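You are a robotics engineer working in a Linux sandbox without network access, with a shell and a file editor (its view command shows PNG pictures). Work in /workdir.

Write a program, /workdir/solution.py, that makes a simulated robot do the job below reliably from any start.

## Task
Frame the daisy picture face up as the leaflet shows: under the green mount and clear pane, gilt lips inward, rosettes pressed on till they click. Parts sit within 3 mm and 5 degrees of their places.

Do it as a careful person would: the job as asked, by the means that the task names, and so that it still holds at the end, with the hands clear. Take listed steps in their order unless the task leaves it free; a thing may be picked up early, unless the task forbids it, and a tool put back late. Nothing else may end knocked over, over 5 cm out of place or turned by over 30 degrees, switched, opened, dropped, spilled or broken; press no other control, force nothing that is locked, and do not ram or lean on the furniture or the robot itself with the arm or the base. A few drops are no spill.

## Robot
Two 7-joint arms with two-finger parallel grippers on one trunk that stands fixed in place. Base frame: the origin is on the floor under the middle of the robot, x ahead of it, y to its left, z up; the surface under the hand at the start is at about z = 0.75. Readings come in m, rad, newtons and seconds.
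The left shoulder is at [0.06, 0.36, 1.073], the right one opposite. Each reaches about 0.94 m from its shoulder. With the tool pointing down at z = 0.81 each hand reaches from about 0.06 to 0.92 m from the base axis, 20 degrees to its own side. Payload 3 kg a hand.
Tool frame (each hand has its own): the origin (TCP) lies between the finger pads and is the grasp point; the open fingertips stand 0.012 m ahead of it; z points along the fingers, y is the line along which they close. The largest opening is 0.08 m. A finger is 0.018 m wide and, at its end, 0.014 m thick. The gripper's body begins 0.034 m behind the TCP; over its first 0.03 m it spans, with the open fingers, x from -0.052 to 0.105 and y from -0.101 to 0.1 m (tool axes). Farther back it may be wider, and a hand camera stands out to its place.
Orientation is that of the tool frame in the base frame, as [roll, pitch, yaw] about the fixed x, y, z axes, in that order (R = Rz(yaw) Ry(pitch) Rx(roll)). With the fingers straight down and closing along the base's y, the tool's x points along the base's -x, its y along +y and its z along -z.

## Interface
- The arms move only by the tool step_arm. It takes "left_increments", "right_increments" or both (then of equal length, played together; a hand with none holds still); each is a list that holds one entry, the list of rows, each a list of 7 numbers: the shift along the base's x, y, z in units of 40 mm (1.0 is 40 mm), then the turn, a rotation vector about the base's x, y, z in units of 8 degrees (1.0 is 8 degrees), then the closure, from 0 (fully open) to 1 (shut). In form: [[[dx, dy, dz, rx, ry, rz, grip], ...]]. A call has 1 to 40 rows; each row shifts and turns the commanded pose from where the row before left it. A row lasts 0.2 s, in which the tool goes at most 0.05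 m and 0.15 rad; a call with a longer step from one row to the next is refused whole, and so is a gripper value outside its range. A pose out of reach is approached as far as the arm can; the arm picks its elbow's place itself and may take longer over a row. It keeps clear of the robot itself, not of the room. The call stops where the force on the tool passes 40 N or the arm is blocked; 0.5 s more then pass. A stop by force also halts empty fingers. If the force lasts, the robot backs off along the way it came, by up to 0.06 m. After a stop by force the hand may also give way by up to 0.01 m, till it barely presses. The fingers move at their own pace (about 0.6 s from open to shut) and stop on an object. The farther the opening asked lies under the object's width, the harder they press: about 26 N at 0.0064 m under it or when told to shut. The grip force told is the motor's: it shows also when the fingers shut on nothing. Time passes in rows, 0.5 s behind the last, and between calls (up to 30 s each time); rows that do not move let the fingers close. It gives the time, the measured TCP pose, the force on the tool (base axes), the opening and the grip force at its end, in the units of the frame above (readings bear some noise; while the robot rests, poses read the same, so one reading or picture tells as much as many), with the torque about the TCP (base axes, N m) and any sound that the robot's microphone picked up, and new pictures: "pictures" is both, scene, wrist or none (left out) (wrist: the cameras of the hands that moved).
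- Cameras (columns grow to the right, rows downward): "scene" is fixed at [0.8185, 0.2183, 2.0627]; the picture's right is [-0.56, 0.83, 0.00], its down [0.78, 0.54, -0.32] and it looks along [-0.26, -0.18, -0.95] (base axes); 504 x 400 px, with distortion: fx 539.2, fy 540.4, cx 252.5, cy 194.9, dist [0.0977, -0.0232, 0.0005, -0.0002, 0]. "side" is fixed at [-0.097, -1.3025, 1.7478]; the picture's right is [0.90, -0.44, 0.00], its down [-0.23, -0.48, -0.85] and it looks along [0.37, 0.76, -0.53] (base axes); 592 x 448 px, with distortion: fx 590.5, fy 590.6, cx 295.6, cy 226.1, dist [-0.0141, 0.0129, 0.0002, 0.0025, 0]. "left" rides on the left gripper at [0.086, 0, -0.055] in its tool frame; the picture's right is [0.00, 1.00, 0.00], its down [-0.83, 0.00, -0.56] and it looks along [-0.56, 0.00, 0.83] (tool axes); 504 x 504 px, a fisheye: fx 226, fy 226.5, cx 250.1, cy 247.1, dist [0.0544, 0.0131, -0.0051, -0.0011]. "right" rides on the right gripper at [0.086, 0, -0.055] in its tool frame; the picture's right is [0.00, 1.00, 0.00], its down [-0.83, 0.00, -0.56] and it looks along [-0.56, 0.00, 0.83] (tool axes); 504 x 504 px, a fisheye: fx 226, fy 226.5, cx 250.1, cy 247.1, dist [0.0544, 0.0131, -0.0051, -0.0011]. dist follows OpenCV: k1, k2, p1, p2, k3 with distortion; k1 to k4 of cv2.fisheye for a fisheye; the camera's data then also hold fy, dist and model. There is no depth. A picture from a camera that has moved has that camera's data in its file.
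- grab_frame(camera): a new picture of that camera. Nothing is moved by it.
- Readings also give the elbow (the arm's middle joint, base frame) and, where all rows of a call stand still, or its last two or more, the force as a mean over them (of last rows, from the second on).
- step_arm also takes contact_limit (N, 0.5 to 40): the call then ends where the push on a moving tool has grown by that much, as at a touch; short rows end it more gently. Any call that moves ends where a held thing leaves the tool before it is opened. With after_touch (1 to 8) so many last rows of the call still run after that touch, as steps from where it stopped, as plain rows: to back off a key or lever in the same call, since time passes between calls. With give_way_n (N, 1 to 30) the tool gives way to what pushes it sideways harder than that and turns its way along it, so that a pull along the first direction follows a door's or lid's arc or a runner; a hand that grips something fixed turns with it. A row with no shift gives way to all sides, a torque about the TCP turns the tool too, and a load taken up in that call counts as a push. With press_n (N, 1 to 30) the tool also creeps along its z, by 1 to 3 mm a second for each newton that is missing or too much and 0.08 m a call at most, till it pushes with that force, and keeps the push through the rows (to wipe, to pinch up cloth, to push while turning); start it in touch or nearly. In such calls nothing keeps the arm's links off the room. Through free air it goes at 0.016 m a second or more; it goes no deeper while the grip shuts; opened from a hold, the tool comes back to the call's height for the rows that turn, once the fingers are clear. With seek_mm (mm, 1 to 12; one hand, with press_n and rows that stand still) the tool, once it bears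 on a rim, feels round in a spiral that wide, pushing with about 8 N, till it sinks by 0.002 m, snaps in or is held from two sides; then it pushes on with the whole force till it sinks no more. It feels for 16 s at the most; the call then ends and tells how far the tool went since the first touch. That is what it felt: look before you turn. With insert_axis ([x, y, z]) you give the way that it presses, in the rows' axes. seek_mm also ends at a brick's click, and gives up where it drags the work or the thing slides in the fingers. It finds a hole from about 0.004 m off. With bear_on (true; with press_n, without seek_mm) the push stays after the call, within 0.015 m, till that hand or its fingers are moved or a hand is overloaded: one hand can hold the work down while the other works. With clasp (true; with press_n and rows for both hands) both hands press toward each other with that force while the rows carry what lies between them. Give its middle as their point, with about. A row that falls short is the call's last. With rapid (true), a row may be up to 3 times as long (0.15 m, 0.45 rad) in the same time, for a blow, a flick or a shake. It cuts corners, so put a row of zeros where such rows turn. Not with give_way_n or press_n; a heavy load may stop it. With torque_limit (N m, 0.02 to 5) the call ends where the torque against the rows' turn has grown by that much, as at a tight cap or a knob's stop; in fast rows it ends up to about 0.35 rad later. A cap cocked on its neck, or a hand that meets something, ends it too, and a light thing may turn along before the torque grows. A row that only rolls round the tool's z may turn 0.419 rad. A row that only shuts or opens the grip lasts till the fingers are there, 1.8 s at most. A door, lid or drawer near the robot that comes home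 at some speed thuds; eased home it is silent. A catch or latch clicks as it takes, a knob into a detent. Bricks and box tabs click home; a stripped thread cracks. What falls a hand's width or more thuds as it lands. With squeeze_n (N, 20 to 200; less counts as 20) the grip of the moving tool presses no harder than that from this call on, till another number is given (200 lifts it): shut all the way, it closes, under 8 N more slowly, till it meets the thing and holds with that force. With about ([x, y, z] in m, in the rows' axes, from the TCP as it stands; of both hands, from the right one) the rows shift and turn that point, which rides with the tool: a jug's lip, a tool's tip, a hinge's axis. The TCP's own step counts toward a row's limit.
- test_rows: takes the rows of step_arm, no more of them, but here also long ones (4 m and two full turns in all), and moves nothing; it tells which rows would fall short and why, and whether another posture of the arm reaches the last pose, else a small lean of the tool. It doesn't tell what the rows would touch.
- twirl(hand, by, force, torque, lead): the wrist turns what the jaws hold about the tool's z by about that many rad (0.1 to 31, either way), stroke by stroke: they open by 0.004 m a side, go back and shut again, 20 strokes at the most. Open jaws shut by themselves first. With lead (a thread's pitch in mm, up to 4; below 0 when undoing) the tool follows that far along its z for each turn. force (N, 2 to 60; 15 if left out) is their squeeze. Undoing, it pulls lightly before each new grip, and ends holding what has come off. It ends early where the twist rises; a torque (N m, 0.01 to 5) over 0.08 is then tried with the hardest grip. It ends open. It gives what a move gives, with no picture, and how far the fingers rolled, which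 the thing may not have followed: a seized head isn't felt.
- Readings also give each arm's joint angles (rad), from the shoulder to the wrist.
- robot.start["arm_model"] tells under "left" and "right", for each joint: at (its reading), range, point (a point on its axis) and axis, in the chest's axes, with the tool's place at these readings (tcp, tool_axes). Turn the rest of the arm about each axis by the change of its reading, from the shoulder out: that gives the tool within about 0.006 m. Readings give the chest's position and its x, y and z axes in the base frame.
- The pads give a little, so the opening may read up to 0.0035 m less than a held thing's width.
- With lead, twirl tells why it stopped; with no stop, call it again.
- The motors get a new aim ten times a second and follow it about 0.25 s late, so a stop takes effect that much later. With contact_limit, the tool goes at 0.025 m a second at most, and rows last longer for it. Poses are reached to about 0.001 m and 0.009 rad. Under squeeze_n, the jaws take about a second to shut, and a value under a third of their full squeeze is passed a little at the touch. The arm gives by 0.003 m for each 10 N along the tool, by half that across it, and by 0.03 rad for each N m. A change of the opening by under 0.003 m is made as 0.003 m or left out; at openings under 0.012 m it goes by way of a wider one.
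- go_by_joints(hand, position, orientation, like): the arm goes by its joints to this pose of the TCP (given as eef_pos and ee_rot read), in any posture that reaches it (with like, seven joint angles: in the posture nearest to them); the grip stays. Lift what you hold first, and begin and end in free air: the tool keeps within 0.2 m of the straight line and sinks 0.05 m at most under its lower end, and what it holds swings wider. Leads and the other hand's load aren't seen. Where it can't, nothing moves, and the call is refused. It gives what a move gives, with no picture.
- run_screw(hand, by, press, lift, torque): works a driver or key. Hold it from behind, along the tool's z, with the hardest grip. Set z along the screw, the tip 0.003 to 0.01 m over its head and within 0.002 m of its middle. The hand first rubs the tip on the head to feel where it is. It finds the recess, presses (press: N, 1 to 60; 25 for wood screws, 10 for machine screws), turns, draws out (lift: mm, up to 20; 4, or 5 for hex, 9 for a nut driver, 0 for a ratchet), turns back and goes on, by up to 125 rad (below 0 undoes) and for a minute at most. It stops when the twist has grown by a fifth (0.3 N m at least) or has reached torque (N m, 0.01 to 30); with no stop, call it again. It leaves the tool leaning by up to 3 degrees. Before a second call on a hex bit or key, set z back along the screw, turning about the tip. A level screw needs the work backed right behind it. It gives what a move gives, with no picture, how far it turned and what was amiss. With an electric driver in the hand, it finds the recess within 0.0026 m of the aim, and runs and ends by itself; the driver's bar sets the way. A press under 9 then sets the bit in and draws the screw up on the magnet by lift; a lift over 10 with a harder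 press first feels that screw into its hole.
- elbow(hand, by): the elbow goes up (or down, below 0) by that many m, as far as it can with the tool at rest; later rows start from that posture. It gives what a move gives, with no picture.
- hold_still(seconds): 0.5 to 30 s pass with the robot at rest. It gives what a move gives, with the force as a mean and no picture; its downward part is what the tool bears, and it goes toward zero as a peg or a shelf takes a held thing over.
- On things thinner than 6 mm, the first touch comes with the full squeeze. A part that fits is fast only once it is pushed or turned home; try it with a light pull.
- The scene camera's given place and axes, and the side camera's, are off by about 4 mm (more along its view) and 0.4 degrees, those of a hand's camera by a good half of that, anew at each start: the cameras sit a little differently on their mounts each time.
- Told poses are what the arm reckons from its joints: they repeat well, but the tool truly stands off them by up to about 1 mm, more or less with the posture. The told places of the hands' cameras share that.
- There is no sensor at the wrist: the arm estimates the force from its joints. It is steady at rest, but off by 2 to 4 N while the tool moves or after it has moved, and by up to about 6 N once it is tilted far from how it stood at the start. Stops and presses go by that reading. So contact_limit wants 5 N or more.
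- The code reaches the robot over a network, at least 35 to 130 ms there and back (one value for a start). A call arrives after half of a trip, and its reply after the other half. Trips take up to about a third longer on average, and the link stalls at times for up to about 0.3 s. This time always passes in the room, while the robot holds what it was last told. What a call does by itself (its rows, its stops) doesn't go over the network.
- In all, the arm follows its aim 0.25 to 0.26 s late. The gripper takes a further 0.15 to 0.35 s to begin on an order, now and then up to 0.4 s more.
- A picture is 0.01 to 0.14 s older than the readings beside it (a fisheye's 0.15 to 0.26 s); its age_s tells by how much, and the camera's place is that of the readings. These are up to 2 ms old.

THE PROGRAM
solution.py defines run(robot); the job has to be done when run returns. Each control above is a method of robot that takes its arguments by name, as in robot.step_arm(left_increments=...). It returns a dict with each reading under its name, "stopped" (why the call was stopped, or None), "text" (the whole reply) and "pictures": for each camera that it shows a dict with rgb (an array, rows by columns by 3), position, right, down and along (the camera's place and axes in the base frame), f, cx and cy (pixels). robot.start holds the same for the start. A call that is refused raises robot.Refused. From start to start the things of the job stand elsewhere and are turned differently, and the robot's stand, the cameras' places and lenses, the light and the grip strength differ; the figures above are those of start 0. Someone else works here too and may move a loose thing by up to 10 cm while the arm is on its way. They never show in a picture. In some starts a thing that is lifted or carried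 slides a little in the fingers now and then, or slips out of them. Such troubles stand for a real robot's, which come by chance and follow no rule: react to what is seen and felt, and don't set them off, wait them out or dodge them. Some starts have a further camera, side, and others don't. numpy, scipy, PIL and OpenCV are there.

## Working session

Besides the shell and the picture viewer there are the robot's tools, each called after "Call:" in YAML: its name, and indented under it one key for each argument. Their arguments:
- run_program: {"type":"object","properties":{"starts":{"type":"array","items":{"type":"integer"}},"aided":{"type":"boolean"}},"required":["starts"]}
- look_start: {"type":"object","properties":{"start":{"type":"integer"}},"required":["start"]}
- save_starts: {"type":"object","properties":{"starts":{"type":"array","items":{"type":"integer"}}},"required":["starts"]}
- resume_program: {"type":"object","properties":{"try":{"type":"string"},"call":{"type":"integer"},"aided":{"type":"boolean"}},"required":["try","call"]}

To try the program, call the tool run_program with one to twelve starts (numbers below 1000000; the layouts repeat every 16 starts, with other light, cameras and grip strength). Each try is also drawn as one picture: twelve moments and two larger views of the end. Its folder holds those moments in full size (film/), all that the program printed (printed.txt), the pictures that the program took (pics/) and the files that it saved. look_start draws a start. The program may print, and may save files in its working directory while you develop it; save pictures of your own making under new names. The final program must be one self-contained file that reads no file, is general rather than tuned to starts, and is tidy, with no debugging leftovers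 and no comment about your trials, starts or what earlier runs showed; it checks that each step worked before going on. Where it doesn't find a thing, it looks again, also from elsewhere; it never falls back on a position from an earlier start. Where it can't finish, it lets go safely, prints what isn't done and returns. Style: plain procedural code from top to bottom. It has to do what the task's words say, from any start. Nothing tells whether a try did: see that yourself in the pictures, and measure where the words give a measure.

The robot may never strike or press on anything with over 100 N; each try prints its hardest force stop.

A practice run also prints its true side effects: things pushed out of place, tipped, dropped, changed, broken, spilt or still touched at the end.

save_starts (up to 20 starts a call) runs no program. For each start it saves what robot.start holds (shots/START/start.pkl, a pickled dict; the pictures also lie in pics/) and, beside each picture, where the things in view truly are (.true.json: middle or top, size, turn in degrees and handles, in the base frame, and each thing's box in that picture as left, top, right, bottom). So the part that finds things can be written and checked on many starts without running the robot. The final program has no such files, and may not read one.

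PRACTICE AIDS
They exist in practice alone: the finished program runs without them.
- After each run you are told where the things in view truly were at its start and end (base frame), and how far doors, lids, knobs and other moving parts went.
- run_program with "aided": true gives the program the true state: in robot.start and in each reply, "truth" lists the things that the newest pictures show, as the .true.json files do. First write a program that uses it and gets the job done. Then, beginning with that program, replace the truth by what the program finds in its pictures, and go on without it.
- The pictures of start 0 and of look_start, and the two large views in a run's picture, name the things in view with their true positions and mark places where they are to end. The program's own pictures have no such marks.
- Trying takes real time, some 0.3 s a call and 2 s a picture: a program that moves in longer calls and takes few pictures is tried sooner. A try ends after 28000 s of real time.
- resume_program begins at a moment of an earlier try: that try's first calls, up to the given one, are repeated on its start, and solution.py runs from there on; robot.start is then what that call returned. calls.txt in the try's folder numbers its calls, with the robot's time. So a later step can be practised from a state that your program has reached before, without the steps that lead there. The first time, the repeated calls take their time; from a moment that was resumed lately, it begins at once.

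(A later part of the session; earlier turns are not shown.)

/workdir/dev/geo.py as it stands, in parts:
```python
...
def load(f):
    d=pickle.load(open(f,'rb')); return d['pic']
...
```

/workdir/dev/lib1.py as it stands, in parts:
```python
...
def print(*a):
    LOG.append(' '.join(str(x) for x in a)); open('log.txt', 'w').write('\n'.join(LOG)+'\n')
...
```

```bash
cd /workdir && cat src/e_sheets.py; ls dev runs; cat dev/trace.py dev/x2.py dev/x4.py dev/x6.py dev/at.py dev/drops.sh
```

```text
# ---------------------------------------------------------------- the sheets
# A sheet's edges are named by the turn from the frame's axes to axes whose y points out through that edge.
# What the hand holds is given as the pose, in the tool's axes, of the sheet's middle with the held edge's axes.

CLEAR_HEIGHT, BITE = RACK + 0.012, 0.018


def half_sizes(edge):
    """Half of a sheet's size along an edge and across it."""
    return SHEET[:2] / 2 if edge % 180 == 0 else SHEET[1::-1] / 2


def lowest_corner(middle, axes, edge):
    return middle[2] - np.abs(axes[2, :2]) @ half_sizes(edge)


def over_pocket(held, edge, x, y, z, slope, skew=0.0):
    """The hand's pose when the leading corner of the held sheet is so far from its place in the pocket."""
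    (along, across), pocket = half_sizes(edge), turned(frame_yaw() + edge)
    axes = pocket @ turned(skew, 0, slope)
    corner = state['frame'][0] + pocket @ [along + x, y - across - PLAY, state['laid'] * SHEET[2] + z]
    return hand_for(held, corner + axes @ [-along, across, 0], axes)


def way_to_pocket(hand, held, edge, position, attitude):
    """Waypoints that bring the lifted sheet over the frame, and only there turn it to its slope."""
    goal, goal_attitude = over_pocket(held, edge, 0, 0.025, PEG + 0.008, SLOPE)
    start_attitude, goal_attitude = unwound(hand, position, attitude), unwound(hand, goal, goal_attitude)
    middle, goal_middle = position + tool_axes(attitude) @ held[0], goal + tool_axes(goal_attitude) @ held[0]
    way = []
    for share in np.linspace(0, 1, 7):
        attitude = start_attitude + share * (goal_attitude - start_attitude)
        axes = tool_axes(attitude)
        rise = level(CLEAR_HEIGHT) - lowest_corner(goal_middle, axes @ held[1], edge) if share else middle[2] - goal_middle[2]
        way.append((goal_middle + max(rise, 0) * UP - axes @ held[0], attitude))
    return way + [(goal, goal_attitude)]


def under_sheet(held, edge, slope):
    """The hand's pose and opening when its lower finger bears the raised edge of a sheet that stands in the pocket."""
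    across, pocket, fallen = half_sizes(edge)[1], turned(frame_yaw() + edge), 39 - slope
    grip, facing = -held[0] @ held[1][:, 0], np.sign(-held[1][0, 0])
    axes, opening = pocket @ tool_axes((0, 0, 0.3 * fallen - 46)), min(WIDE, 0.024 + 0.004 * fallen)
    foot = np.array([grip, 0.0005 - across - PLAY, state['laid'] * SHEET[2]])
    point = state['frame'][0] + pocket @ (foot + 2 * across * turned(0, 0, slope)[:, 1])
    return point - axes @ [0, opening / 2, 0.0003 * fallen - 0.004], attitude_from(axes * (facing, facing, 1)), opening


def stand_in_pocket(hand, held, edge):
    """Stands the held sheet's lower edge in the pocket's far end, one corner first; tells whether nothing was in the way."""
    def pose(x, y, z, skew):
        return over_pocket(held, edge, x, y, z, SLOPE, skew)

    move(hand, pose(-0.004, 0.02, 0.012, -4), step=0.008)
    if not comes_down(hand, pose(-0.004, 0.013, 0.0035, -4), 0.003):
        return False
    settle(hand, *pose(-0.004, 0.013, 0.0035, -4))
    move(hand, pose(-0.004, 0.0025, 0.0035, -4), pose(0.002, 0.0025, 0.0035, -4), pose(0.002, 0.0025, 0.0035, 0),
         pose(0, 0.0015, 0.003, 0), pose(0, 0, 0.0015, 0), step=0.002, turn=1)
    return True


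def let_down(hand, held, edge):
    """Lowers the raised edge of the sheet that stands in the pocket on one finger, and draws that finger out."""
    set_opening(hand, 0.012)
    over_pins = min(0.004, 0.2 * abs(held[0] @ held[1][:, 0]))
    last = np.degrees((0.0205 + over_pins) / (2 * half_sizes(edge)[1]))
    move(hand, *[under_sheet(held, edge, slope) for slope in np.linspace(39, last, 17)], step=0.02)
    outward = turned(frame_yaw() + edge)[:, 1]
    shift(hand, 0.012 * outward, step=0.001)
    shift(hand, 0.06 * UP - 0.01 * outward)
    move(hand, (from_frame([0, 0, 0.09]) + 0.03 * outward, (attitude_of(hand)[0], 0, 0)))


def take_from_rack(middle, axes):
    """Lifts a sheet out of its slot by the middle of its top edge and leans it back; gives how it is held."""
    top, attitude = middle - axes[:, 1] * SHEET[1] / 2 + SHEET[1] * UP, (frame_yaw(), 0, 0)
    set_opening('left', 0.034)
    travel('left', top + (TIP + 0.01) * UP, frame_yaw())
    settle('left', top + (TIP + 0.01) * UP, attitude)
    if not comes_down('left', (top - 0.012 * UP, attitude), 0.005):
        raise Setback('the fingers met something over the sheet')
    set_opening('left', 0)
    check_sheet_held('left')
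    position, hand_axes = tool('left')
    held = hand_axes.T @ [*(top - position)[:2] * (1, 0), top[2] - position[2] - SHEET[1] / 2], DOWN @ turned(0, 0, 90)
    lifted = position + (level(CLEAR_HEIGHT) + SHEET[1] - top[2]) * UP
    move('left', (lifted, attitude), (lifted, (frame_yaw(), 0, -22)), step=0.008, turn=4)
    return held


def check_sheet_held(hand):
    if not 0.0006 < width_held(hand) < 0.004:
        raise Setback('the fingers did not shut on the sheet')


def scoop(middle, axes, edge, offset, facing, angle, bite):
    """A way to take a fallen sheet by an edge with fingers that stand steeper than the sheet by an angle.

    The lower finger raises the edge till the sheet has swung into line with the fingers, which then shut.
    """
    across, hand_axes = half_sizes(edge)[1], axes @ tool_axes((0, 0, angle - 90))
    attitude, foot = attitude_from(hand_axes * (facing, facing, 1)), middle + axes @ [offset, -across, 0]

    def bearing(share, opening, short=0.0):
        rim = foot + (2 * across - 0.002) * axes @ turned(0, 0, share * angle)[:, 1]
        return rim + hand_axes @ [0, short - opening / 2, np.interp(share, (0.5, 1), (bite, BITE)) - TIP], attitude, opening

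    swing = [bearing(share, min(WIDE, 0.012 + 0.002 * (1 - share) * angle)) for share in np.linspace(0, 1, 7)]
    own = (tool_axes((0, 0, -90)) * (facing, facing, 1)).T
    held = own @ [-offset, BITE - TIP - across, 0], own
    hung, shut = tool_axes(attitude), bearing(1, SHEET[2])
    rise = max(level(CLEAR_HEIGHT) - lowest_corner(shut[0] + hung @ held[0], hung @ own, edge), 0.005)
    beside, _, opening = bearing(0, swing[0][2], 0.006)
    drawn_back = beside - 0.05 * hand_axes[:, 2]
    approach = [(point, attitude, opening) for point in (np.array([*drawn_back[:2], level(0.29)]), drawn_back, beside)]
    return {'held': held, 'approach': approach, 'swing': swing + [(shut[0] + rise * UP, attitude, SHEET[2])]}


def passes(way, others):
    """Whether the hand stays clear of some bodies along waypoints (position, attitude, opening)."""
    for start, end in zip(way, way[1:]):
        for share in np.linspace(1, 0, int(np.linalg.norm(end[0] - start[0]) / 0.02) + 2):
            position, axes = start[0] + share * (end[0] - start[0]), tool_axes(end[1] if share > 0.5 else start[1])
            jaws = fingers_at(SHAPE['jaw'], position, axes, end[2])
            if not (clear_of(jaws, others, 0.001) and clear_of([(SHAPE['hand'], position, axes)], others, 0.006)):
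                return False
    return True


def around_sheets():
    return fixtures() + [back(), board(), (SHAPE['pins'], *state['frame'])] + waiting_sheets()


def scoops(middle, axes):
    """The scoops for which the hand has room, least askew first, each with a hand and the pocket's edge to go to."""
    room = around_sheets()
    options = [(edge, share * half_sizes(edge)[0], facing, angle, bite) for edge in (0, 90, 180, 270) for share in (0, 0.3, -0.3, 0.6, -0.6)
               for facing in (1, -1) for angle in range(0, 66, 8) for bite in (BITE, 0.012, 0.007)]
    for edge, *option in sorted(options, key=lambda option: option[3] + 300 * abs(option[1]) - 2500 * option[4]):
        plan = scoop(middle, axes @ turned(edge), edge, *option)
        position, attitude, _ = plan['swing'][0]
        plan['grasp'] = {'position': position, 'yaw': attitude[0]}
        if tool_axes(attitude)[2, 2] > -0.3 or not passes(plan['approach'][::-1], room) or not passes(plan['swing'], room):
            continue
        for hand, goal in (('left', 0), ('right', 90), ('left', 90), ('right', 180)):
            fitting = (edge - goal) % (360 if state['laid'] == 0 else 180) == 0
            if fitting and not times_failed(hand, plan['grasp']):
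                laying = [(*pose, SHEET[2]) for pose in way_to_pocket(hand, plan['held'], goal, *plan['swing'][-1][:2])]
                laying += [under_sheet(plan['held'], goal, slope) for slope in (39, 22, 7)]
                wrist = max(abs(wrist_turn(hand, point, turn[0])) for point, turn, _ in (laying[0], laying[-1]))
                if wrist < 140 and passes(plan['swing'][-1:] + laying[:-1], room):
                    yield dict(plan, hand=hand, edge=goal, way=plan['approach'] + plan['swing'] + laying, option=[edge, *np.round(option, 3).tolist()])


def take_fallen(plan):
    hand, measured_in = plan['hand'], state['frame'][0]
    call_on(hand)
    offset = state['frame'][0] - measured_in
    high, near, beside, *swing, lifted = ((position + offset, *rest) for position, *rest in plan['approach'] + plan['swing'])
    move(hand, high)
    move(hand, (near[0] + 0.02 * UP, *near[1:]), step=0.02)
    move(hand, near, beside, step=0.005, contact_limit=9)
    if np.linalg.norm(tool(hand)[0] - beside[0]) > 0.003:
        move(hand, near, high, step=0.02)
        raise Setback('the fingers met something beside the fallen sheet')
    move(hand, swing[0], step=0.002)
    move(hand, *swing[1:], step=0.005)
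    if 'tell' in globals(): tell('swung', hand)  # DEV
    set_opening(hand, 0)
    note('  swung', mm(width_held(hand)))  # DEV
    check_sheet_held(hand)
    move(hand, lifted[:2], step=0.008)


def bring_to_pocket(hand, held, edge):
    move(hand, *way_to_pocket(hand, held, edge, tool(hand)[0], attitude_of(hand)), step=0.02, turn=4)
    for _ in range(3):
        held = look_at_held_sheet(hand, held, edge)
        if stand_in_pocket(hand, held, edge):
            break
        move(hand, over_pocket(held, edge, 0, 0.025, PEG + 0.008, SLOPE), step=0.008)
    let_down(hand, held, edge)


def slides_to(middle, axes, spot, by, inset):
    """The pose in which a sheet ends when it is pressed at a spot and slid along, or None if it would catch on something."""
    steps, pressed = int(np.linalg.norm(by) / 0.002) + 1, spot - middle
    for step in range(steps):
        middle = middle + by / steps
        (middle, axes), lifted = resting(middle, axes, 0.9 * pressed, inset)
        if lifted > (0.001 + 0.003 * np.hypot(*axes[:2, 2]) if step else 0.004):
            return None
    return resting(middle, axes, np.zeros(3), inset)[0]


def in_pocket(middle):
    return np.linalg.norm(to_frame(middle) - [0, 0, (state['laid'] + 0.5) * SHEET[2]]) < 0.003


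def low_edge(middle, axes):
    """A spot for the fingertips by a sheet's lowest edge, and the way out through that edge."""
    edge = max((0, 90, 180, 270), key=lambda edge: -(axes @ turned(edge))[2, 1] * half_sizes(edge)[1])
    outward = (axes @ turned(edge))[:, 1]
    return middle + (half_sizes(edge)[1] - 0.01) * outward, outward


def slidings(middle, axes, path, opening):
    """The ways in which a hand has room to slide a sheet by its lowest edge."""
    spot, outward = low_edge(middle, axes)
    for hand, yaw in ((hand, heading(outward) + turn) for hand in HANDS for turn in (180, 0)):
        way = [(spot + step + (TIP + 0.006) * UP, (yaw, 0, 0), opening) for step in (0.2 * UP, 0 * UP, path[-1])]
        grasp = {'position': spot + path[-1], 'yaw': yaw}
        if (abs(wrist_turn(hand, spot, yaw)) < 150 and not times_failed(hand, grasp) and passes(way, around_sheets())
                and clear_of([(SHAPE['hand'], way[1][0], tool_axes(way[1][1]))], [next_sheet(middle, axes)], 0.004)):
            yield {'hand': hand, 'way': way, 'grasp': grasp, 'slide': (spot, path, yaw, opening)}


def pushes_home(middle, axes):
    """Ways to slide a sheet that lies on the frame into the pocket, wiggling its corners into their notches."""
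    (spot, outward), by = low_edge(middle, axes), (state['frame'][0] - middle) * (1, 1, 0)
    end = slides_to(middle, axes, spot, by, 0.004) if np.linalg.norm(by) < 0.08 else None
    if end is not None and in_pocket(end[0]):
        wiggle = [(-0.005, 0.0025), (-0.003, -0.0025)] if by @ outward > 0.006 else []
        yield from slidings(middle, axes, [by + turned(heading(outward)) @ [*off, 0] for off in wiggle + [(0.002, 0)]], 0)


def nudges(middle, axes):
    """Ways to slide a fallen sheet to where it can be scooped up or pushed home."""
    for distance in (0.015, 0.03, 0.05, 0.07):
        for direction in (180, 90, -90, 135, -135, 0, 45, -45):
            by = distance * turned(heading(axes[:, 0]) + direction)[:, 0]
            end = slides_to(middle, axes, low_edge(middle, axes)[0], by, 0.0015)
            if end is None or to_frame(end[0])[0] < min(-0.08, to_frame(middle)[0]):
                continue
            onto_others = by @ state['frame'][1][:, 1] > 0.005 and reaches_into(edge_points([next_sheet(*end)]), waiting_sheets(), 0.003)
            if not onto_others and (any(pushes_home(*end)) or any(scoops(*end))):
                yield from slidings(middle, axes, [by], 0.04)


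def first_feasible(plans):
    """The first of some plans that the arm can follow; it is not tried a second time."""
    for plan in islice(plans, 25):
        if arm_follows(plan['hand'], plan['way']):
            state['failed'].append((plan['hand'], plan['grasp']))
            return plan
    return None


def recover_sheet():
    """Brings a sheet that has fallen into the pocket, unless it lies there already."""
    for _ in range(5):
        pose = find_fallen_sheet()
        if pose is None or in_pocket(pose[0]):
            return
        park('left')
        plan = first_feasible(pushes_home(*pose)) or first_feasible(scoops(*pose)) or first_feasible(nudges(*pose))
        if plan is None:
            raise Setback('there is no way to take the fallen sheet')
        note('  plan', plan['hand'], *([mm(plan['slide'][1]), round(plan['slide'][2]), plan['slide'][3]] if 'slide' in plan else [plan['edge'], plan['option'], np.round(plan['swing'][0][1])]))  # DEV
        if 'slide' not in plan:
            take_fallen(plan)
            bring_to_pocket(plan['hand'], plan['held'], plan['edge'])
            return
        slide(plan['hand'], *plan['slide'])
        check_frame()
    raise Setback('the fallen sheet does not slide to where it can be taken')


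def put_in_sheet():
    name, slot = SHEETS[state['laid']]
    call_on('left')
    pose = find_racked_sheet(slot)
    if pose is None:
        recover_sheet()
    else:
        bring_to_pocket('left', take_from_rack(*pose), 0)
    call_on('left')
    felt = [feel_height('left', from_frame([x, y, (state['laid'] + 1) * SHEET[2]]), frame_yaw()) for x, y in ((0.052, -0.02), (-0.052, 0.02))]
    if np.abs(felt).max() > 0.0014 or np.mean(felt) < -0.001:
        raise Setback(f'the {name} does not lie flat in the pocket')
    state['laid'] += 1
    set_opening('left', WIDE)
    follow_frame(look_from('left', from_frame([0.02, 0, 0.09]), frame_yaw()), [])
dev:
aid.py
at.py
cases
col.py
drops.sh
e1.py
e2.py
e3.py
e4.py
e5.py
e6.py
e7.py
e8.py
fallen.pkl
geo.py
layouts.pkl
lib0.py
lib1.py
moment
mont.py
t1.py
t10.py
t11.py
t12.py
t13.py
t14.py
t15.py
t16.py
t17.py
t2.py
t3.py
t4.py
t5.py
t6.py
t7.py
t8.py
t9.py
t9b.py
taken
tplan.py
trace.py
vt.py
x1.py
x2.py
x3.py
x4.py
x5.py
x6.py

runs:
002_start0
003_start0
004_start0
005_start0
006_start0
007_start0
008_start1
008_start2
008_start3
008_start4
008_start5
008_start6
009_start2
009_start6
009_start9
010_start0
010_start12
011_start1
011_start11
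011_start4
012_start2
012_start3
012_start5
013_start10
013_start2
013_start6
013_start7
013_start8
013_start9
014_start13
015_start14
015_start15
015_start16
015_start17
015_start19
015_start20
015_start21
015_start23
015_start24
015_start27
015_start28
016_start100
016_start101
016_start102
016_start103
016_start104
016_start105
016_start106
016_start107
017_start106
018_start15
018_start16
018_start17
018_start19
018_start20
018_start23
018_start27
018_start28
019_start15
019_start16
019_start19
019_start20
019_start27
019_start28
020_start0
020_start1
020_start12
020_start13
020_start14
020_start15
020_start2
020_start3
021_start108
021_start109
021_start110
021_start111
021_start112
021_start113
021_start114
021_start115
021_start116
021_start117
021_start118
021_start122
022_start0
023_start0


# ---- development only
import pickle, sys, copy
LOG = []
def note(*a):
    LOG.append('%6.1f ' % state['reading']['clock'] + ' '.join(str(x) for x in a)); open('log.txt', 'w').write('\n'.join(LOG)+'\n')
def mm(x): return np.round(np.asarray(x)*1000, 1).tolist()
def caller(skip=('look_from', 'wrapper', 'snap', 'shift', 'move', 'comes_down')):
    f = sys._getframe(2)
    while f.f_code.co_name in skip or f.f_code.co_name.startswith(('<', 'after_')): f = f.f_back
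    return f.f_code.co_name
def desc(p): return '%s %s yaw %.0f lean %.0f sh %.2f' % (p['kind'], mm(to_frame(p['p'])), heading(p['R'][:, 0]), lean(p), p.get('share', 0))
def wrap(name, before=None, after=None):
    inner = globals()[name]
    def wrapper(*a, **k):
        if before: before(*a, **k)
        try: r = inner(*a, **k)
        except Exception as e:
            if not getattr(e, 'noted', 0): e.noted = 1; note('RAISE', name, repr(e)[:200])
            raise
        if after: after(r, *a, **k)
        return r
    globals()[name] = wrapper
_play = play
def play(hand, rows, **options):
    try: return _play(hand, rows, **options)
    finally:
        r = state['reading']
        extra = [l[:110] for l in r['text'].split('\n') if not any(l.startswith(k) for k in ('clock', 'stops so', 'left_', 'right_', 'chest', 'left joints', 'right joints')) and 'as much as was asked' not in l]
        if extra: note('   TEXT', caller(), extra)
NPIC = [0]
def snap(hand):
    state['reading'] = state['robot'].hold_still(seconds=0.5)
    r = state['robot'].grab_frame(camera=hand)
    keep = {k: copy.deepcopy(v) for k, v in state.items() if k not in ('robot', 'reading', 'debug')}
    pickle.dump(dict(pic=r['pictures'][hand], hand=hand, reading={k: v for k, v in state['reading'].items() if k not in ('pictures', 'truth')}, truth=r.get('truth'), state=keep), open('%03d_%s.pkl' % (NPIC[0], caller()), 'wb')); NPIC[0] += 1
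    return make_view(hand, r['pictures'][hand])
def after_move(r, hand, *way, **k):
    if 'contact_limit' in k and caller() != 'feel_height': note('   touch' if r else '   free', caller(), mm(tool(hand)[0]-way[-1][0]), state['reading'][hand+'_contact_force'])
wrap('move', after=after_move)
wrap('feel_height', after=lambda r, *a: note('  felt', mm(r)))
wrap('find_frame', after=lambda r, h: note('frame', h, mm(state['frame'][0]), '%.2f' % frame_yaw(), mm(state['mount'][h][:3])))
wrap('follow_frame', before=lambda *a: globals().update(F0=state['frame']), after=lambda r, *a: note('  follow', mm(state['frame'][0]-F0[0]), '%.2f' % frame_yaw(), len(state['debug'][1])))
wrap('find_racked_sheet', after=lambda r, s: note('racked', r is not None and (mm(to_frame(r[0])), round(lean({'R': r[1]}), 1))))
wrap('survey', after=lambda r: note('survey', *['\n         '+desc(p) for p in state['loose']]))
wrap('look_at_part', after=lambda r, h, p, g: note('close', h, desc(p)))
wrap('look_at_held', after=lambda r, pl: note('  held', mm(r[0]), 'vs plan', mm(r[0]-tool_axes((pl['grasp']['yaw'], 0, 0)).T@(pl['part']['p']-pl['grasp']['position'])), np.round(Rotation.from_matrix(DOWN@r[1]).as_euler('ZYX', degrees=True), 1)))
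for _n in ('put_on', 'lay_down', 'drag'):
    wrap(_n, before=lambda pl, _n=_n: note('PLAN', _n, pl['hand'], pl['part']['kind'], pl.get('seat'), mm(pl['grasp']['position']-pl['part']['p']), round(pl['grasp']['yaw']), round(wrapped(pl['turn']))))
wrap('next_step')
wrap('run', after=lambda r, robot: note('END', still_to_do()))
# drop test: lets a chosen sheet slide out at a chosen moment of its carry, then takes pictures
import os
def pick_case():
    fs = sorted(f for f in os.listdir('/workdir/dev/cases'))
    for f in fs:
        try: os.rename('/workdir/dev/cases/' + f, '/workdir/dev/taken/' + f); return [float(x) for x in f.split('_')[1:]]
        except OSError: pass
_rows = rows_through
_play2 = play
CASE = {}
def play(hand, rows, **options):
    who = caller()
    if 'c' not in CASE: CASE['c'] = pick_case(); CASE['n'] = 0; note('CASE', CASE['c'])
    if CASE['c'] and state['laid'] == CASE['c'][0] and who in ('take_from_rack', 'bring_to_pocket', 'stand_in_pocket') and state['opening']['left'] == 0 and len(rows) > 3 and width_held('left') > 0.001:
        k = int(CASE['c'][1]) - CASE['n']; CASE['n'] += len(rows)
        if k < len(rows):
            CASE['c'] = None
            if k > 0: _play2(hand, rows[:k])
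            state['robot'].step_arm(left_increments=[[[0.0]*6+[0.9]]]); state['opening']['left'] = 0.008
            state['reading'] = state['robot'].hold_still(seconds=1.5)
            note('DROPPED at', mm(to_frame(tool('left')[0])), np.round(attitude_of('left')))
            raise Setback('the part slipped out of the fingers')
    return _play2(hand, rows, **options)
_put = put_in_sheet
def put_in_sheet():
    _put()
    if CASE['c'] is None: note('RECOVERED'); print('RECOVERED'); withdraw(); raise SystemExit
_run = run
def run(robot):
    try: _run(robot)
    except SystemExit: pass
MOST_SETBACKS = 3
# resume harness: loads the state saved with the last pictures of a try
import glob, json
def load_moment(robot, run, last):
    fs = [f for f in sorted(glob.glob('/workdir/runs/%s/*.pkl' % run)) if int(f.split('/')[-1][:3]) <= last][-3:]
    views = []
    for f in fs:
        d = pickle.load(open(f, 'rb')); state.update(d['state'], reading=d['reading'], robot=robot); state.setdefault('upset', False)
        views.append(balance(make_view(d['hand'], d['pic'])))
    state['reading'] = robot.hold_still(seconds=0.5)
    return views
def tell(what, hand=None):
    r = state['robot'].grab_frame(camera='scene')
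    name = ('finished daisy picture', 'window mount', 'acrylic pane')[min(state['laid'], 2)]
    t = [(mm(to_frame(t['centre'])), t['yaw'], t['tilt'], t['foot_top_z']) for t in r.get('truth') or [] if t['name'] == name]
    print(what, t, *([mm(width_held(hand)), state['reading'][hand + '_contact_force']] if hand else []))
def watch(hand, point, yaw):
    state['parked'][hand] = False
    move(hand, (point, (yaw, 0, 0), WIDE))
def run(robot):
    name, last = open('/workdir/dev/moment').read().split()
    load_moment(robot, name, int(last)); tell('start'); layer = state['laid']; state['failed'] = []
    for _ in range(3):
        try:
            if state['upset']: next_step()
            next_step()
        except (Setback, robot.Refused) as setback:
            print('Setback:', setback); state['upset'] = True; withdraw(); tell('after')
        if state['laid'] > layer: print('RECOVERED'); break
    withdraw()
    print('\n'.join(l[:140] for l in LOG if not any(k in l for k in ('  free', 'follow', 'racked False'))))
# at.py run group: prepares a resume after the group-th triple of fallen-sheet pictures
import sys,glob,pickle
run,g=sys.argv[1],int(sys.argv[2]); pat=sys.argv[3] if len(sys.argv)>3 else 'find_fallen_sheet'
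f=sorted(glob.glob('runs/%s/*_%s.pkl'%(run,pat)))[3*g+2 if len(sys.argv)<=3 else g]; t=pickle.load(open(f,'rb'))['reading']['clock']
calls=[l.split() for l in open('runs/%s/calls.txt'%run) if 'grab_frame' in l]
c=min((c for c in calls if float(c[1])>=t-0.06),key=lambda c:float(c[1]))
open('dev/moment','w').write('%s %d'%(run,int(f.split('/')[-1][:3]))); print(run,'call',c[0],f)
for r in runs/$1_start*; do echo "== $r"; sed -n '/CASE/p;/DROPPED/,$p' $r/log.txt | grep -v "racked False\|follow\|  free\|slipped" | head -${2:-14} | cut -c1-150; done
```

```bash
cd /workdir && ls shots shots/12 2>/dev/null; ls runs/021_start108; tail -60 runs/021_start108/log.txt | cut -c1-200; cat dev/vt.py dev/tplan.py dev/t16.py dev/t9.py
```

```text
shots:
0
1
10
11
12
13
14
15
2
3
4
5
6
7
8
9

shots/12:
pics
start.pkl
000_find_frame.pkl
001_find_frame.pkl
002_find_frame.pkl
003_find_frame.pkl
004_find_frame.pkl
005_find_frame.pkl
006_find_frame.pkl
007_find_frame.pkl
008_find_racked_sheet.pkl
009_look_at_held_sheet.pkl
010_put_in_sheet.pkl
011_find_racked_sheet.pkl
012_look_at_held_sheet.pkl
013_put_in_sheet.pkl
014_find_racked_sheet.pkl
015_look_at_held_sheet.pkl
016_put_in_sheet.pkl
017_survey.pkl
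018_survey.pkl
019_survey.pkl
020_survey.pkl
021_survey.pkl
022_look_at_part.pkl
023_look_at_part.pkl
024_look_at_held.pkl
025_look_at_part.pkl
026_look_at_part.pkl
027_look_at_held.pkl
028_look_at_part.pkl
029_look_at_part.pkl
030_look_at_held.pkl
031_look_at_part.pkl
032_look_at_part.pkl
033_look_at_part.pkl
034_look_at_part.pkl
035_check_frame.pkl
036_check_frame.pkl
037_survey.pkl
038_survey.pkl
039_survey.pkl
040_survey.pkl
041_survey.pkl
042_look_at_part.pkl
043_look_at_part.pkl
044_look_at_part.pkl
045_look_at_part.pkl
046_check_frame.pkl
047_check_frame.pkl
048_survey.pkl
049_survey.pkl
050_survey.pkl
051_survey.pkl
052_survey.pkl
053_look_at_part.pkl
054_look_at_part.pkl
055_check_frame.pkl
056_check_frame.pkl
057_survey.pkl
058_survey.pkl
059_survey.pkl
060_survey.pkl
061_survey.pkl
062_look_at_part.pkl
063_look_at_part.pkl
064_check_frame.pkl
065_check_frame.pkl
066_survey.pkl
067_survey.pkl
068_survey.pkl
069_survey.pkl
070_survey.pkl
071_look_at_part.pkl
072_look_at_part.pkl
073_look_at_part.pkl
074_look_at_part.pkl
075_check_frame.pkl
076_check_frame.pkl
077_survey.pkl
078_survey.pkl
079_survey.pkl
080_survey.pkl
081_survey.pkl
082_look_at_part.pkl
083_look_at_part.pkl
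084_look_at_part.pkl
085_look_at_part.pkl
086_check_frame.pkl
087_check_frame.pkl
088_survey.pkl
089_survey.pkl
090_survey.pkl
091_survey.pkl
092_survey.pkl
093_look_at_part.pkl
094_look_at_part.pkl
095_check_frame.pkl
096_check_frame.pkl
097_survey.pkl
098_survey.pkl
099_survey.pkl
100_survey.pkl
101_survey.pkl
102_look_at_part.pkl
103_look_at_part.pkl
104_look_at_part.pkl
105_look_at_part.pkl
106_check_frame.pkl
107_check_frame.pkl
108_survey.pkl
109_survey.pkl
110_survey.pkl
111_survey.pkl
112_survey.pkl
113_look_at_part.pkl
114_look_at_part.pkl
115_look_at_part.pkl
116_look_at_part.pkl
117_check_frame.pkl
118_check_frame.pkl
119_survey.pkl
120_survey.pkl
121_survey.pkl
122_survey.pkl
123_survey.pkl
124_look_at_part.pkl
125_look_at_part.pkl
126_look_at_part.pkl
127_look_at_part.pkl
128_check_frame.pkl
129_check_frame.pkl
130_survey.pkl
131_survey.pkl
132_survey.pkl
133_survey.pkl
134_survey.pkl
135_look_at_part.pkl
136_look_at_part.pkl
137_look_at_part.pkl
138_look_at_part.pkl
139_check_frame.pkl
140_check_frame.pkl
141_survey.pkl
142_survey.pkl
143_survey.pkl
144_survey.pkl
145_survey.pkl
146_look_at_part.pkl
147_look_at_part.pkl
148_look_at_part.pkl
149_look_at_part.pkl
150_check_frame.pkl
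151_check_frame.pkl
152_survey.pkl
153_survey.pkl
154_survey.pkl
155_survey.pkl
156_survey.pkl
157_look_at_part.pkl
158_look_at_part.pkl
159_look_at_part.pkl
160_look_at_part.pkl
calls.txt
film
film.png
log.txt
pics
printed.txt
solution.py
1176.5    free pick_up [0.3, 0.2, 0.5] [1.4, 0.1, 0.1]
1179.2    free pick_up [-0.6, 0.2, -0.1] [2.1, -1.0, 0.6]
1181.5 RAISE lay_down Setback('the fingers did not shut on the short rail')
1194.8   follow [-0.3, -0.5, -0.0] -0.36 434
1197.9   follow [0.0, 0.0, -0.0] -0.32 410
1225.5 survey 
         short rail [-185.2, -234.8, -10.0] yaw 87 lean 6 sh 0.80 
         rosette [-135.3, 182.5, 0.0] yaw -0 lean 0 sh 0.92 
         rosette [-44.1, -141.0, -0.0] yaw -0 lean 0 sh 0.88 
         rosette [-164.8, -42.0, 0.0] yaw 0 lean 0 sh 0.87 
         rosette [-176.2, 40.9, -3.3] yaw 180 lean 43 sh 0.85
1236.9 close right short rail [-185.0, -234.8, -11.0] yaw 88 lean 0 sh 0.71
1253.2 close left short rail [-187.0, -235.2, -11.0] yaw 87 lean 0 sh 0.82
1253.2 PLAN lay_down left short rail None [-0.6, -13.5, 18.5] 267 2
1258.6    free pick_up [-0.3, 0.4, -0.3] [0.8, 0.9, 2.4]
1261.3    free pick_up [0.7, 0.2, 0.5] [-1.6, 2.4, 2.0]
1263.7 RAISE lay_down Setback('the fingers did not shut on the short rail')
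1275.6   follow [0.1, 0.0, -0.0] -0.29 431
1278.8   follow [0.3, 0.4, -0.0] -0.35 409
1306.4 survey 
         short rail [-185.4, -235.4, -9.9] yaw 87 lean 6 sh 0.80 
         rosette [-135.9, 182.0, -0.0] yaw 0 lean 0 sh 0.91 
         rosette [-44.4, -141.5, -0.0] yaw -0 lean 0 sh 0.86 
         rosette [-176.7, 40.3, -3.5] yaw -102 lean 42 sh 0.83 
         rosette [-165.0, -42.5, -0.0] yaw -0 lean 0 sh 0.81
1318.3 close right short rail [-185.5, -235.4, -11.0] yaw 88 lean 0 sh 0.70
1337.3 close left short rail [-187.3, -235.6, -11.0] yaw 88 lean 0 sh 0.80
1343.6 PLAN lay_down right short rail None [0.9, 20.2, 18.5] 88 2
1353.3    free pick_up [0.2, -0.5, 0.2] [0.5, -0.5, 1.8]
1356.0    free pick_up [0.1, 0.2, -0.4] [0.5, -0.6, 1.2]
1358.4 RAISE lay_down Setback('the fingers did not shut on the short rail')
1371.3   follow [-0.2, -0.4, -0.0] -0.34 433
1374.6   follow [0.0, 0.3, -0.0] -0.28 386
1404.2 survey 
         short rail [-179.4, -233.7, 1.0] yaw 90 lean 0 sh 0.53 
         rosette [-135.7, 182.5, -0.0] yaw 0 lean 0 sh 0.91 
         rosette [-44.6, -141.5, -0.0] yaw -0 lean 0 sh 0.89 
         rosette [-176.7, 40.7, -3.6] yaw -102 lean 42 sh 0.83 
         rosette [-165.1, -42.4, 0.0] yaw 0 lean 0 sh 0.82
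1424.1 close left short rail [-187.2, -235.5, -10.2] yaw 88 lean 2 sh 0.82
1440.0 close right short rail [-186.0, -235.6, -11.0] yaw 88 lean 0 sh 0.75
1444.7 PLAN lay_down left short rail None [0.4, 13.5, 18.5] 268 1
1453.9    free pick_up [0.5, 0.0, 0.3] [-2.0, 1.7, 2.3]
1456.4    free pick_up [-0.6, -0.3, -0.3] [-0.5, 0.8, 1.4]
1458.7 RAISE lay_down Setback('the fingers did not shut on the short rail')
1470.5   follow [-0.2, -0.4, -0.0] -0.40 374
1473.9   follow [0.2, 0.6, -0.0] -0.33 339
1501.1 survey 
         short rail [-181.7, -237.2, -10.7] yaw 90 lean 0 sh 0.68 
         rosette [-137.0, 182.8, -0.0] yaw 0 lean 0 sh 0.93 
         rosette [-166.8, -42.7, 0.0] yaw -0 lean 0 sh 0.93 
         rosette [-178.2, 40.4, -3.3] yaw -102 lean 42 sh 0.91 
         rosette [-44.9, -142.2, -0.0] yaw 0 lean 0 sh 0.91
1512.9 close right short rail [-181.9, -237.2, -6.5] yaw 90 lean 36 sh 0.87
1532.2 close left short rail [-182.6, -236.8, -9.6] yaw 90 lean 5 sh 0.87
1538.6 PLAN lay_down right short rail None [0.1, 20.2, 17.4] 90 0
1547.6    free pick_up [0.8, -0.1, -0.6] [0.6, -0.4, 0.0]
1550.3    free pick_up [0.2, 0.6, 0.2] [0.6, 0.3, 1.4]
1552.7 RAISE lay_down Setback('the fingers did not shut on the short rail')
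1560.0 END ['short rail', 'rosette', 'rosette', 'rosette', 'rosette']
import pickle,glob,sys,time
for f in ('a_head','b_motion','c1_vision','c2_find','c3_look','d_plan'):
    try: exec(open(f'/workdir/src/{f}.py').read())
    except FileNotFoundError: pass
np.set_printoptions(suppress=True,linewidth=200)
KIND={'long frame rail':'long rail','short frame rail':'short rail','corner rosette':'rosette'}
def reset():
    state.update(mount={h:np.zeros(6) for h in HANDS},loose=[]); state.update(board_colour={},frames={},laid=0,free={k:list(v) for k,v in SEATS.items()})
def loadv(fn,bal=True):
    d=pickle.load(open(fn,'rb')); state['reading']=d['reading']; v=make_view(d['hand'],d['pic']); v['d']=d; v['fn']=fn
    return balance(v) if bal else v
def trueB(v):
    t=[t for t in v['d']['truth'] if t['name']=='frame back']
    return np.array([*t[0]['centre'][:2],0.768]) if t else None
def draw(v,traced=None,k=2):
    im=cv2.resize(np.ascontiguousarray(v['picture']['rgb'][:,:,::-1]),None,fx=k,fy=k,interpolation=cv2.INTER_CUBIC)
    for w,pts,found,pl in traced or state['debug'][0]:
        if w is not v or not len(pts): continue
        u,vv,_=pixels(v,pts)
        for a,b,f in zip(u,vv,found): cv2.circle(im,(int((a+.5)*k*4-2),int((b+.5)*k*4-2)),5,(0,255,0) if f else (0,0,255),-1,cv2.LINE_AA,2)
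    return im
def calibrate(run,hand):
    fs=[f for f in sorted(glob.glob(run+'/*_calib.pkl')) if pickle.load(open(f,'rb'))['hand']==hand]
    B=trueB(loadv(fs[0],False)); state['frame']=(B+[0.003,-0.003,0],np.eye(3))
    vs=[loadv(f) for f in fs]
    state['frame'],sup=fit(vs,[(SHAPE['back'],*state['frame'])],fixtures(),(0.01,0.01,1e-5,0.01,0.01,3),(14,7,3,2),(0.004,0.5))
    return vs,B,sup
import pickle,time,sys
for f in ('a_head','b_motion','d_plan'): exec(open(f'/workdir/src/{f}.py').read())
ALL=pickle.load(open('/workdir/dev/layouts.pkl','rb'))
real=can_follow
def can_follow(plan, from_here=True):
    if not from_here: return real(plan,False)
    g=plan['grasp']; d=g['position'][:2]-SHOULDER[plan['hand']]
    return np.linalg.norm(d)>0.26+0.05*abs(np.sin(np.radians(g['yaw']-heading(d))))
KIND={'long frame rail':'long rail','short frame rail':'short rail','corner rosette':'rosette'}
for s,T in ALL.items():
    B=np.array([t for t in T if t['name']=='frame back'][0]['centre']); B[2]=0.768
    state.update(frame=(B,np.eye(3)),seated=[],free={k:list(v) for k,v in SEATS.items()})
    state['loose']=[dict(kind=KIND[t['name']],p=np.array(t['centre']),R=turned(t['yaw']+180) if t['tilt']<5 else turned(180,t['tilt'])) for t in T if t['name'] in KIND]
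    out=[];t0=time.time()
    try:
      for kind in SEATS:
        while state['free'][kind]:
            p=choose(kind); part=p['part']; g=p['grasp']
            out.append('%s%s%s(o%d d%d)'%(p['hand'][0].upper(),part['kind'][0],'' if p['seat'] else '*',np.linalg.norm((g['position']-part['p'])[:2])*1000,(part['p'][2]+half_height(part)-g['position'][2]+TIP)*1000))
            part.update(p=p['point'],R=turned(p['turn']+heading(part['R'][:,0])))
            if p['seat']:
                state['free'][kind].remove(p['seat']); state['loose']=[q for q in state['loose'] if q is not part]; state['seated'].append(part)
            if len(out)>20: raise Setback('loop')
    except Setback as e: out.append(str(e))
    print(s,'%.1f'%(time.time()-t0),' '.join(out))
# offline plans for all fallen poses in the logs
import re
exec(open('dev/t10.py').read().split('for run,pose')[0])
cases=[]
for run in sorted(sum((glob.glob('runs/%s_start*'%a) for a in sys.argv[1:]),[])):
    L=[l for l in open(run+'/log.txt') if ' fallen 0' in l or ' fallen 1' in l]
    fs=sorted(glob.glob(run+'/*_find_fallen_sheet.pkl')); seen=[]
    for i,l in enumerate(L):
        v=[float(x) for x in re.findall(r'-?\d+\.?\d*',l.split('fallen')[1])]
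        if np.hypot(v[2],v[3])<2.5 or any(np.abs(np.subtract(v,w))[2:].max()<2 for w in seen): continue
        seen.append(v)
        d=pickle.load(open(fs[2],'rb')); state.update(d['state'])
        cases.append((run[5:]+'.%d'%i,d,(from_frame(np.array(v[2:5])/1000),turned(*v[5:8]))))
if __name__=='__main__':
  for name,d,pose in cases:
    state.update(d['state'],reading=d['reading'],robot=R(),failed=[]); t0=time.time()
    P=list(islice(scoops(*pose),1))
    print(name,SHEETS[state['laid']][0],np.round(to_frame(pose[0])*1e3),np.round(Rotation.from_matrix(pose[1]).as_euler('ZYX',degrees=True)),'%.1fs'%(time.time()-t0),*['%s %d %s %s'%(p['hand'],p['edge'],p['option'],np.round(p['swing'][0][1])) for p in P])
    r,l=resting(*pose,np.zeros(3),0.0015); H=list(islice(pushes_home(*pose),1)); t0=time.time(); N=[] if P or H else list(islice(nudges(*pose),1))
    print('      rest',np.round(to_frame(r[0])[2]*1e3),np.round(Rotation.from_matrix(r[1]).as_euler('ZYX',degrees=True))[1:],'in %.1f'%(l*1e3),'HOME' if H else '',*['NUDGE %s %.0fs'%(mm(p['slide'][1]),time.time()-t0) for p in N],'' if P or H or N else 'NOTHING')
exec(open('dev/vt.py').read())
ims=[]; OUT={}
for run in sorted(glob.glob('runs/015_start*')):
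    fs=sorted(glob.glob(run+'/*_DROP.pkl')); d=pickle.load(open(fs[1],'rb')); state.update(d['state'])
    name=SHEETS[state['laid']][0]
    t=[t for f in fs for t in pickle.load(open(f,'rb'))['truth'] if name in t['name']][0]
    vs=[loadv(f) for f in fs]; t0=time.time()
    known=waiting_sheets()+laid_sheets()
    G=spot_sheet(vs); t1=time.time()-t0
    good=[np.linalg.norm(g[0]-t['centre'])<0.008 for g in G]
    pose,share=fit(vs,[(SHAPE['sheet'],*G[0])],fixtures()+laid_sheets(),(0.005,0.005,0.005,3,3,3),(6,3,2))
    print(run[-7:],name,'%.1fs'%t1,'good',sum(good),good[0],np.round(-state['debug2'][[0,-1]],2),'bestbad',[round(-float(x),2) for x,g in zip(state['debug2'],good) if not g][:1],'err',np.round((pose[0]-t['centre'])*1e3,1),np.round(Rotation.from_matrix(pose[1]).as_euler('ZYX',degrees=True),1),t['yaw']+90,t['tilt'],'%.2f'%share)
    OUT[run]=pose
pickle.dump(OUT,open('dev/fallen.pkl','wb'))
```

Call:
look_start:
  start: 12

```text
clock: 0.0
left_eef_pos: [0.6405, 0.127, 1.0197]
left_ee_rot: [-3.142, 0.0, -3.14]
left_contact_force: [0.0, 0.0, 0.0]
left_wrist_torque: [0.0, 0.0, 0.0]
left_opening: 0.08
left_grasp_force: 0.1
left_joint angles: [0.309, 0.279, 0.079, 1.834, -0.024, 1.03, 0.4]
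left_elbow: [0.216, 0.3031, 1.354]
right_eef_pos: [0.5982, -0.322, 1.0862]
right_ee_rot: [3.142, 0.0, 3.142]
right_contact_force: [0.0, 0.0, 0.0]
right_wrist_torque: [0.0, 0.0, 0.0]
right_opening: 0.08
right_grasp_force: 0.0
right_joint angles: [0.045, -0.037, 0.024, 2.072, 0.002, 1.105, 0.07]
right_elbow: [0.1308, -0.3549, 1.3919]
chest position: [0.0, 0.0001, 1.0731]
chest axes: [[1.0, 0.0004, 0.0], [-0.0004, 1.0, 0.0], [0.0, 0.0, 1.0]]
pictures: runs/024_start12/pics/000_scene.png, runs/024_start12/pics/000_right.png, runs/024_start12/pics/000_left.png, runs/024_start12/pics/000_side.png
```

View /workdir/runs/024_start12/pics/000_scene.png

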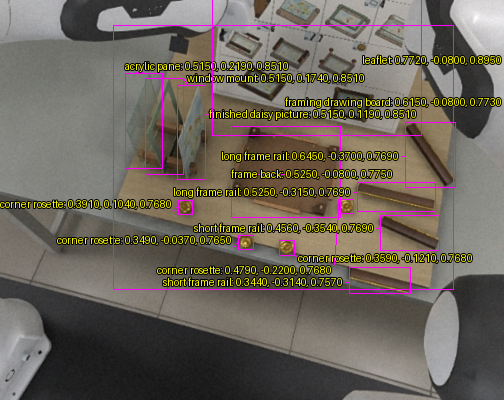

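```bash
cd /workdir && python3 - <<'E'
import pickle,numpy as np,cv2,glob
ALL=pickle.load(open('dev/layouts.pkl','rb'))
for s,T in ALL.items():
    B=np.array([t for t in T if t['name']=='frame back'][0]['centre']); B[2]=0.768
    print(s,np.round(B*1e3), [(t['name'][:5],np.round((np.array(t['centre'])-B)*1e3).astype(int).tolist(),round(t['yaw']),round(t['tilt'])) for t in T if t['name'] in ('long frame rail','short frame rail','corner rosette') and (np.array(t['centre'])-B)[0]<-0.15])
print([t for t in ALL[12] if t['name'] not in ('long frame rail','short frame rail','corner rosette')])
ims=[]
for n in (20,21,31,32,33,34):
    d=pickle.load(open(glob.glob('runs/021_start108/%03d_*.pkl'%n)[0],'rb')); ims.append(d['pic']['rgb'][:,:,::-1])
cv2.imwrite('/tmp/a.png',np.vstack([np.hstack(ims[:3]),np.hstack(ims[3:])]))
E
grep -n "short rail" runs/021_start108/log.txt | head -20; head -c 2500 runs/021_start108/printed.txt
```

```text
0 [625. -30. 768.] [('corne', [-179, 125, -5], -108, 38), ('corne', [-178, -35, -4], 141, 40), ('corne', [-158, -152, 0], 103, 0)]
1 [525.  20. 768.] [('corne', [-160, 146, 0], 109, 0), ('corne', [-176, 49, -3], -86, 46), ('corne', [-158, -27, 0], -172, 0), ('corne', [-150, -95, 0], -132, 0)]
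2 [625.  70. 768.] [('corne', [-161, -22, 0], 47, 0)]
3 [525.  70. 768.] [('short', [-164, -278, 1], 107, 0), ('corne', [-178, -184, -5], -151, 41)]
4 [575. -80. 768.] [('corne', [-158, -241, 0], 166, 0), ('corne', [-177, -43, -4], 106, 48)]
5 [625. -80. 768.] [('corne', [-176, -120, -3], -2, 46)]
6 [525.  70. 768.] [('corne', [-169, -41, 0], 116, 0)]
7 [475. -30. 768.] [('corne', [-177, 60, -4], -90, 42)]
8 [625.  20. 768.] [('short', [-154, -304, 1], 106, 0), ('corne', [-166, -31, 0], -113, 0), ('corne', [-177, -95, -4], 2, 40)]
9 [475. -80. 768.] [('corne', [-168, 185, 0], -38, 0), ('corne', [-164, 21, 0], -117, 0)]
10 [625.  20. 768.] [('short', [-166, -235, 1], 76, 0)]
11 [475. -80. 768.] [('corne', [-169, -2, 0], 173, 0)]
12 [525. -80. 768.] [('short', [-181, -234, -11], -90, 0), ('corne', [-176, 43, -3], 59, 46), ('corne', [-166, -41, 0], -110, 0)]
13 [575.  70. 768.] [('corne', [-151, 268, 0], 156, 0), ('corne', [-177, -291, -4], 67, 41), ('corne', [-166, -240, 0], -22, 0)]
14 [475. -30. 768.] [('corne', [-155, 206, 0], 114, 0), ('corne', [-179, -8, -5], 109, 37)]
15 [675. -30. 768.] [('corne', [-157, 86, 0], 85, 0), ('corne', [-177, 38, -4], -157, 42), ('corne', [-165, -57, 0], 148, 0)]
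[{'name': 'frame back', 'centre': [0.525, -0.08, 0.775], 'size': [0.2, 0.16, 0.026], 'yaw': -90.0, 'tilt': 0, 'foot_top_z': [0.762, 0.788], 'box': [7, 24, 191, 180]}, {'name': 'finished daisy picture', 'centre': [0.515, 0.119, 0.851], 'size': [0.168, 0.128, 0.002], 'yaw': 90.0, 'tilt': 91, 'foot_top_z': [0.767, 0.935], 'box': [217, -30, 247, 149]}, {'name': 'window mount', 'centre': [0.515, 0.174, 0.851], 'size': [0.168, 0.128, 0.002], 'yaw': -90.0, 'tilt': 87, 'foot_top_z': [0.767, 0.935], 'box': [270, -29, 391, 159]}, {'name': 'acrylic pane', 'centre': [0.515, 0.219, 0.851], 'size': [0.168, 0.128, 0.002], 'yaw': 90.0, 'tilt': 91, 'foot_top_z': [0.767, 0.935], 'box': [294, -28, 461, 172]}, {'name': 'leaflet', 'centre': [0.772, -0.08, 0.895], 'size': [0.42, 0.193, 0.265], 'yaw': -90.0, 'tilt': 0, 'foot_top_z': [0.762, 1.028], 'box': [-25, 196, 254, 432]}, {'name': 'framing drawing board', 'centre': [0.615, -0.08, 0.773], 'size': [0.66, 0.52, 0.046], 'yaw': -90.0, 'tilt': 0, 'foot_top_z': [0.75, 0.795], 'box': [-26, -19, 403, 285]}]
29:         short rail [-68.2, -273.7, 1.0] yaw -102 lean 0 sh 0.94 
30:         short rail [-181.0, -233.5, -11.0] yaw 90 lean 0 sh 0.72 
53: 420.8 close right short rail [-68.1, -273.5, 1.0] yaw -102 lean 0 sh 0.97
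54: 420.8 PLAN put_on right short rail (0, -0.089, 0.007, 0) [0.0, 0.0, 7.5] -102 102
62: 467.7 close right short rail [-180.2, -234.3, -5.0] yaw 90 lean 34 sh 0.90
63: 483.3 close left short rail [-181.4, -232.9, -7.0] yaw 90 lean 0 sh 0.79
64: 489.3 PLAN lay_down right short rail None [0.0, 0.0, 14.5] 90 0
67: 503.0 RAISE lay_down Setback('the fingers did not shut on the short rail')
71:         short rail [-179.7, -235.5, -11.0] yaw 90 lean 0 sh 0.69 
76: 555.8 close right short rail [-178.9, -236.1, -5.1] yaw 90 lean 34 sh 0.89
77: 572.4 close left short rail [-180.9, -235.7, -11.0] yaw 90 lean 0 sh 0.70
78: 578.6 PLAN lay_down right short rail None [0.0, 0.0, 18.5] 90 0
81: 592.9 RAISE lay_down Setback('the fingers did not shut on the short rail')
85:         short rail [-179.8, -235.3, -11.0] yaw 90 lean 0 sh 0.67 
90: 656.1 close left short rail [-180.6, -235.5, -10.8] yaw 89 lean 7 sh 0.86
91: 656.1 PLAN lay_down left short rail None [0.0, 0.0, 18.3] 269 0
94: 665.8 RAISE lay_down Setback('the fingers did not shut on the short rail')
98:         short rail [-179.8, -235.5, -11.0] yaw 90 lean 0 sh 0.67 
103: 729.2 close left short rail [-180.7, -235.6, -11.0] yaw 90 lean 0 sh 0.71
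104: 729.2 PLAN lay_down left short rail None [0.0, 0.0, 18.5] 270 0
Setback: the fingers did not shut on the short rail
Setback: the fingers did not shut on the short rail
Setback: the fingers did not shut on the short rail
Setback: the fingers did not shut on the short rail
Setback: the fingers did not shut on the short rail
Setback: the fingers did not shut on the short rail
Setback: the fingers did not shut on the short rail
Setback: the fingers did not shut on the short rail
Setback: the fingers did not shut on the short rail
Setback: the fingers did not shut on the short rail
Setback: the fingers did not shut on the short rail
Setback: the fingers did not shut on the short rail
Setback: the fingers did not shut on the short rail
Not put in place: short rail, rosette, rosette, rosette, rosette
```

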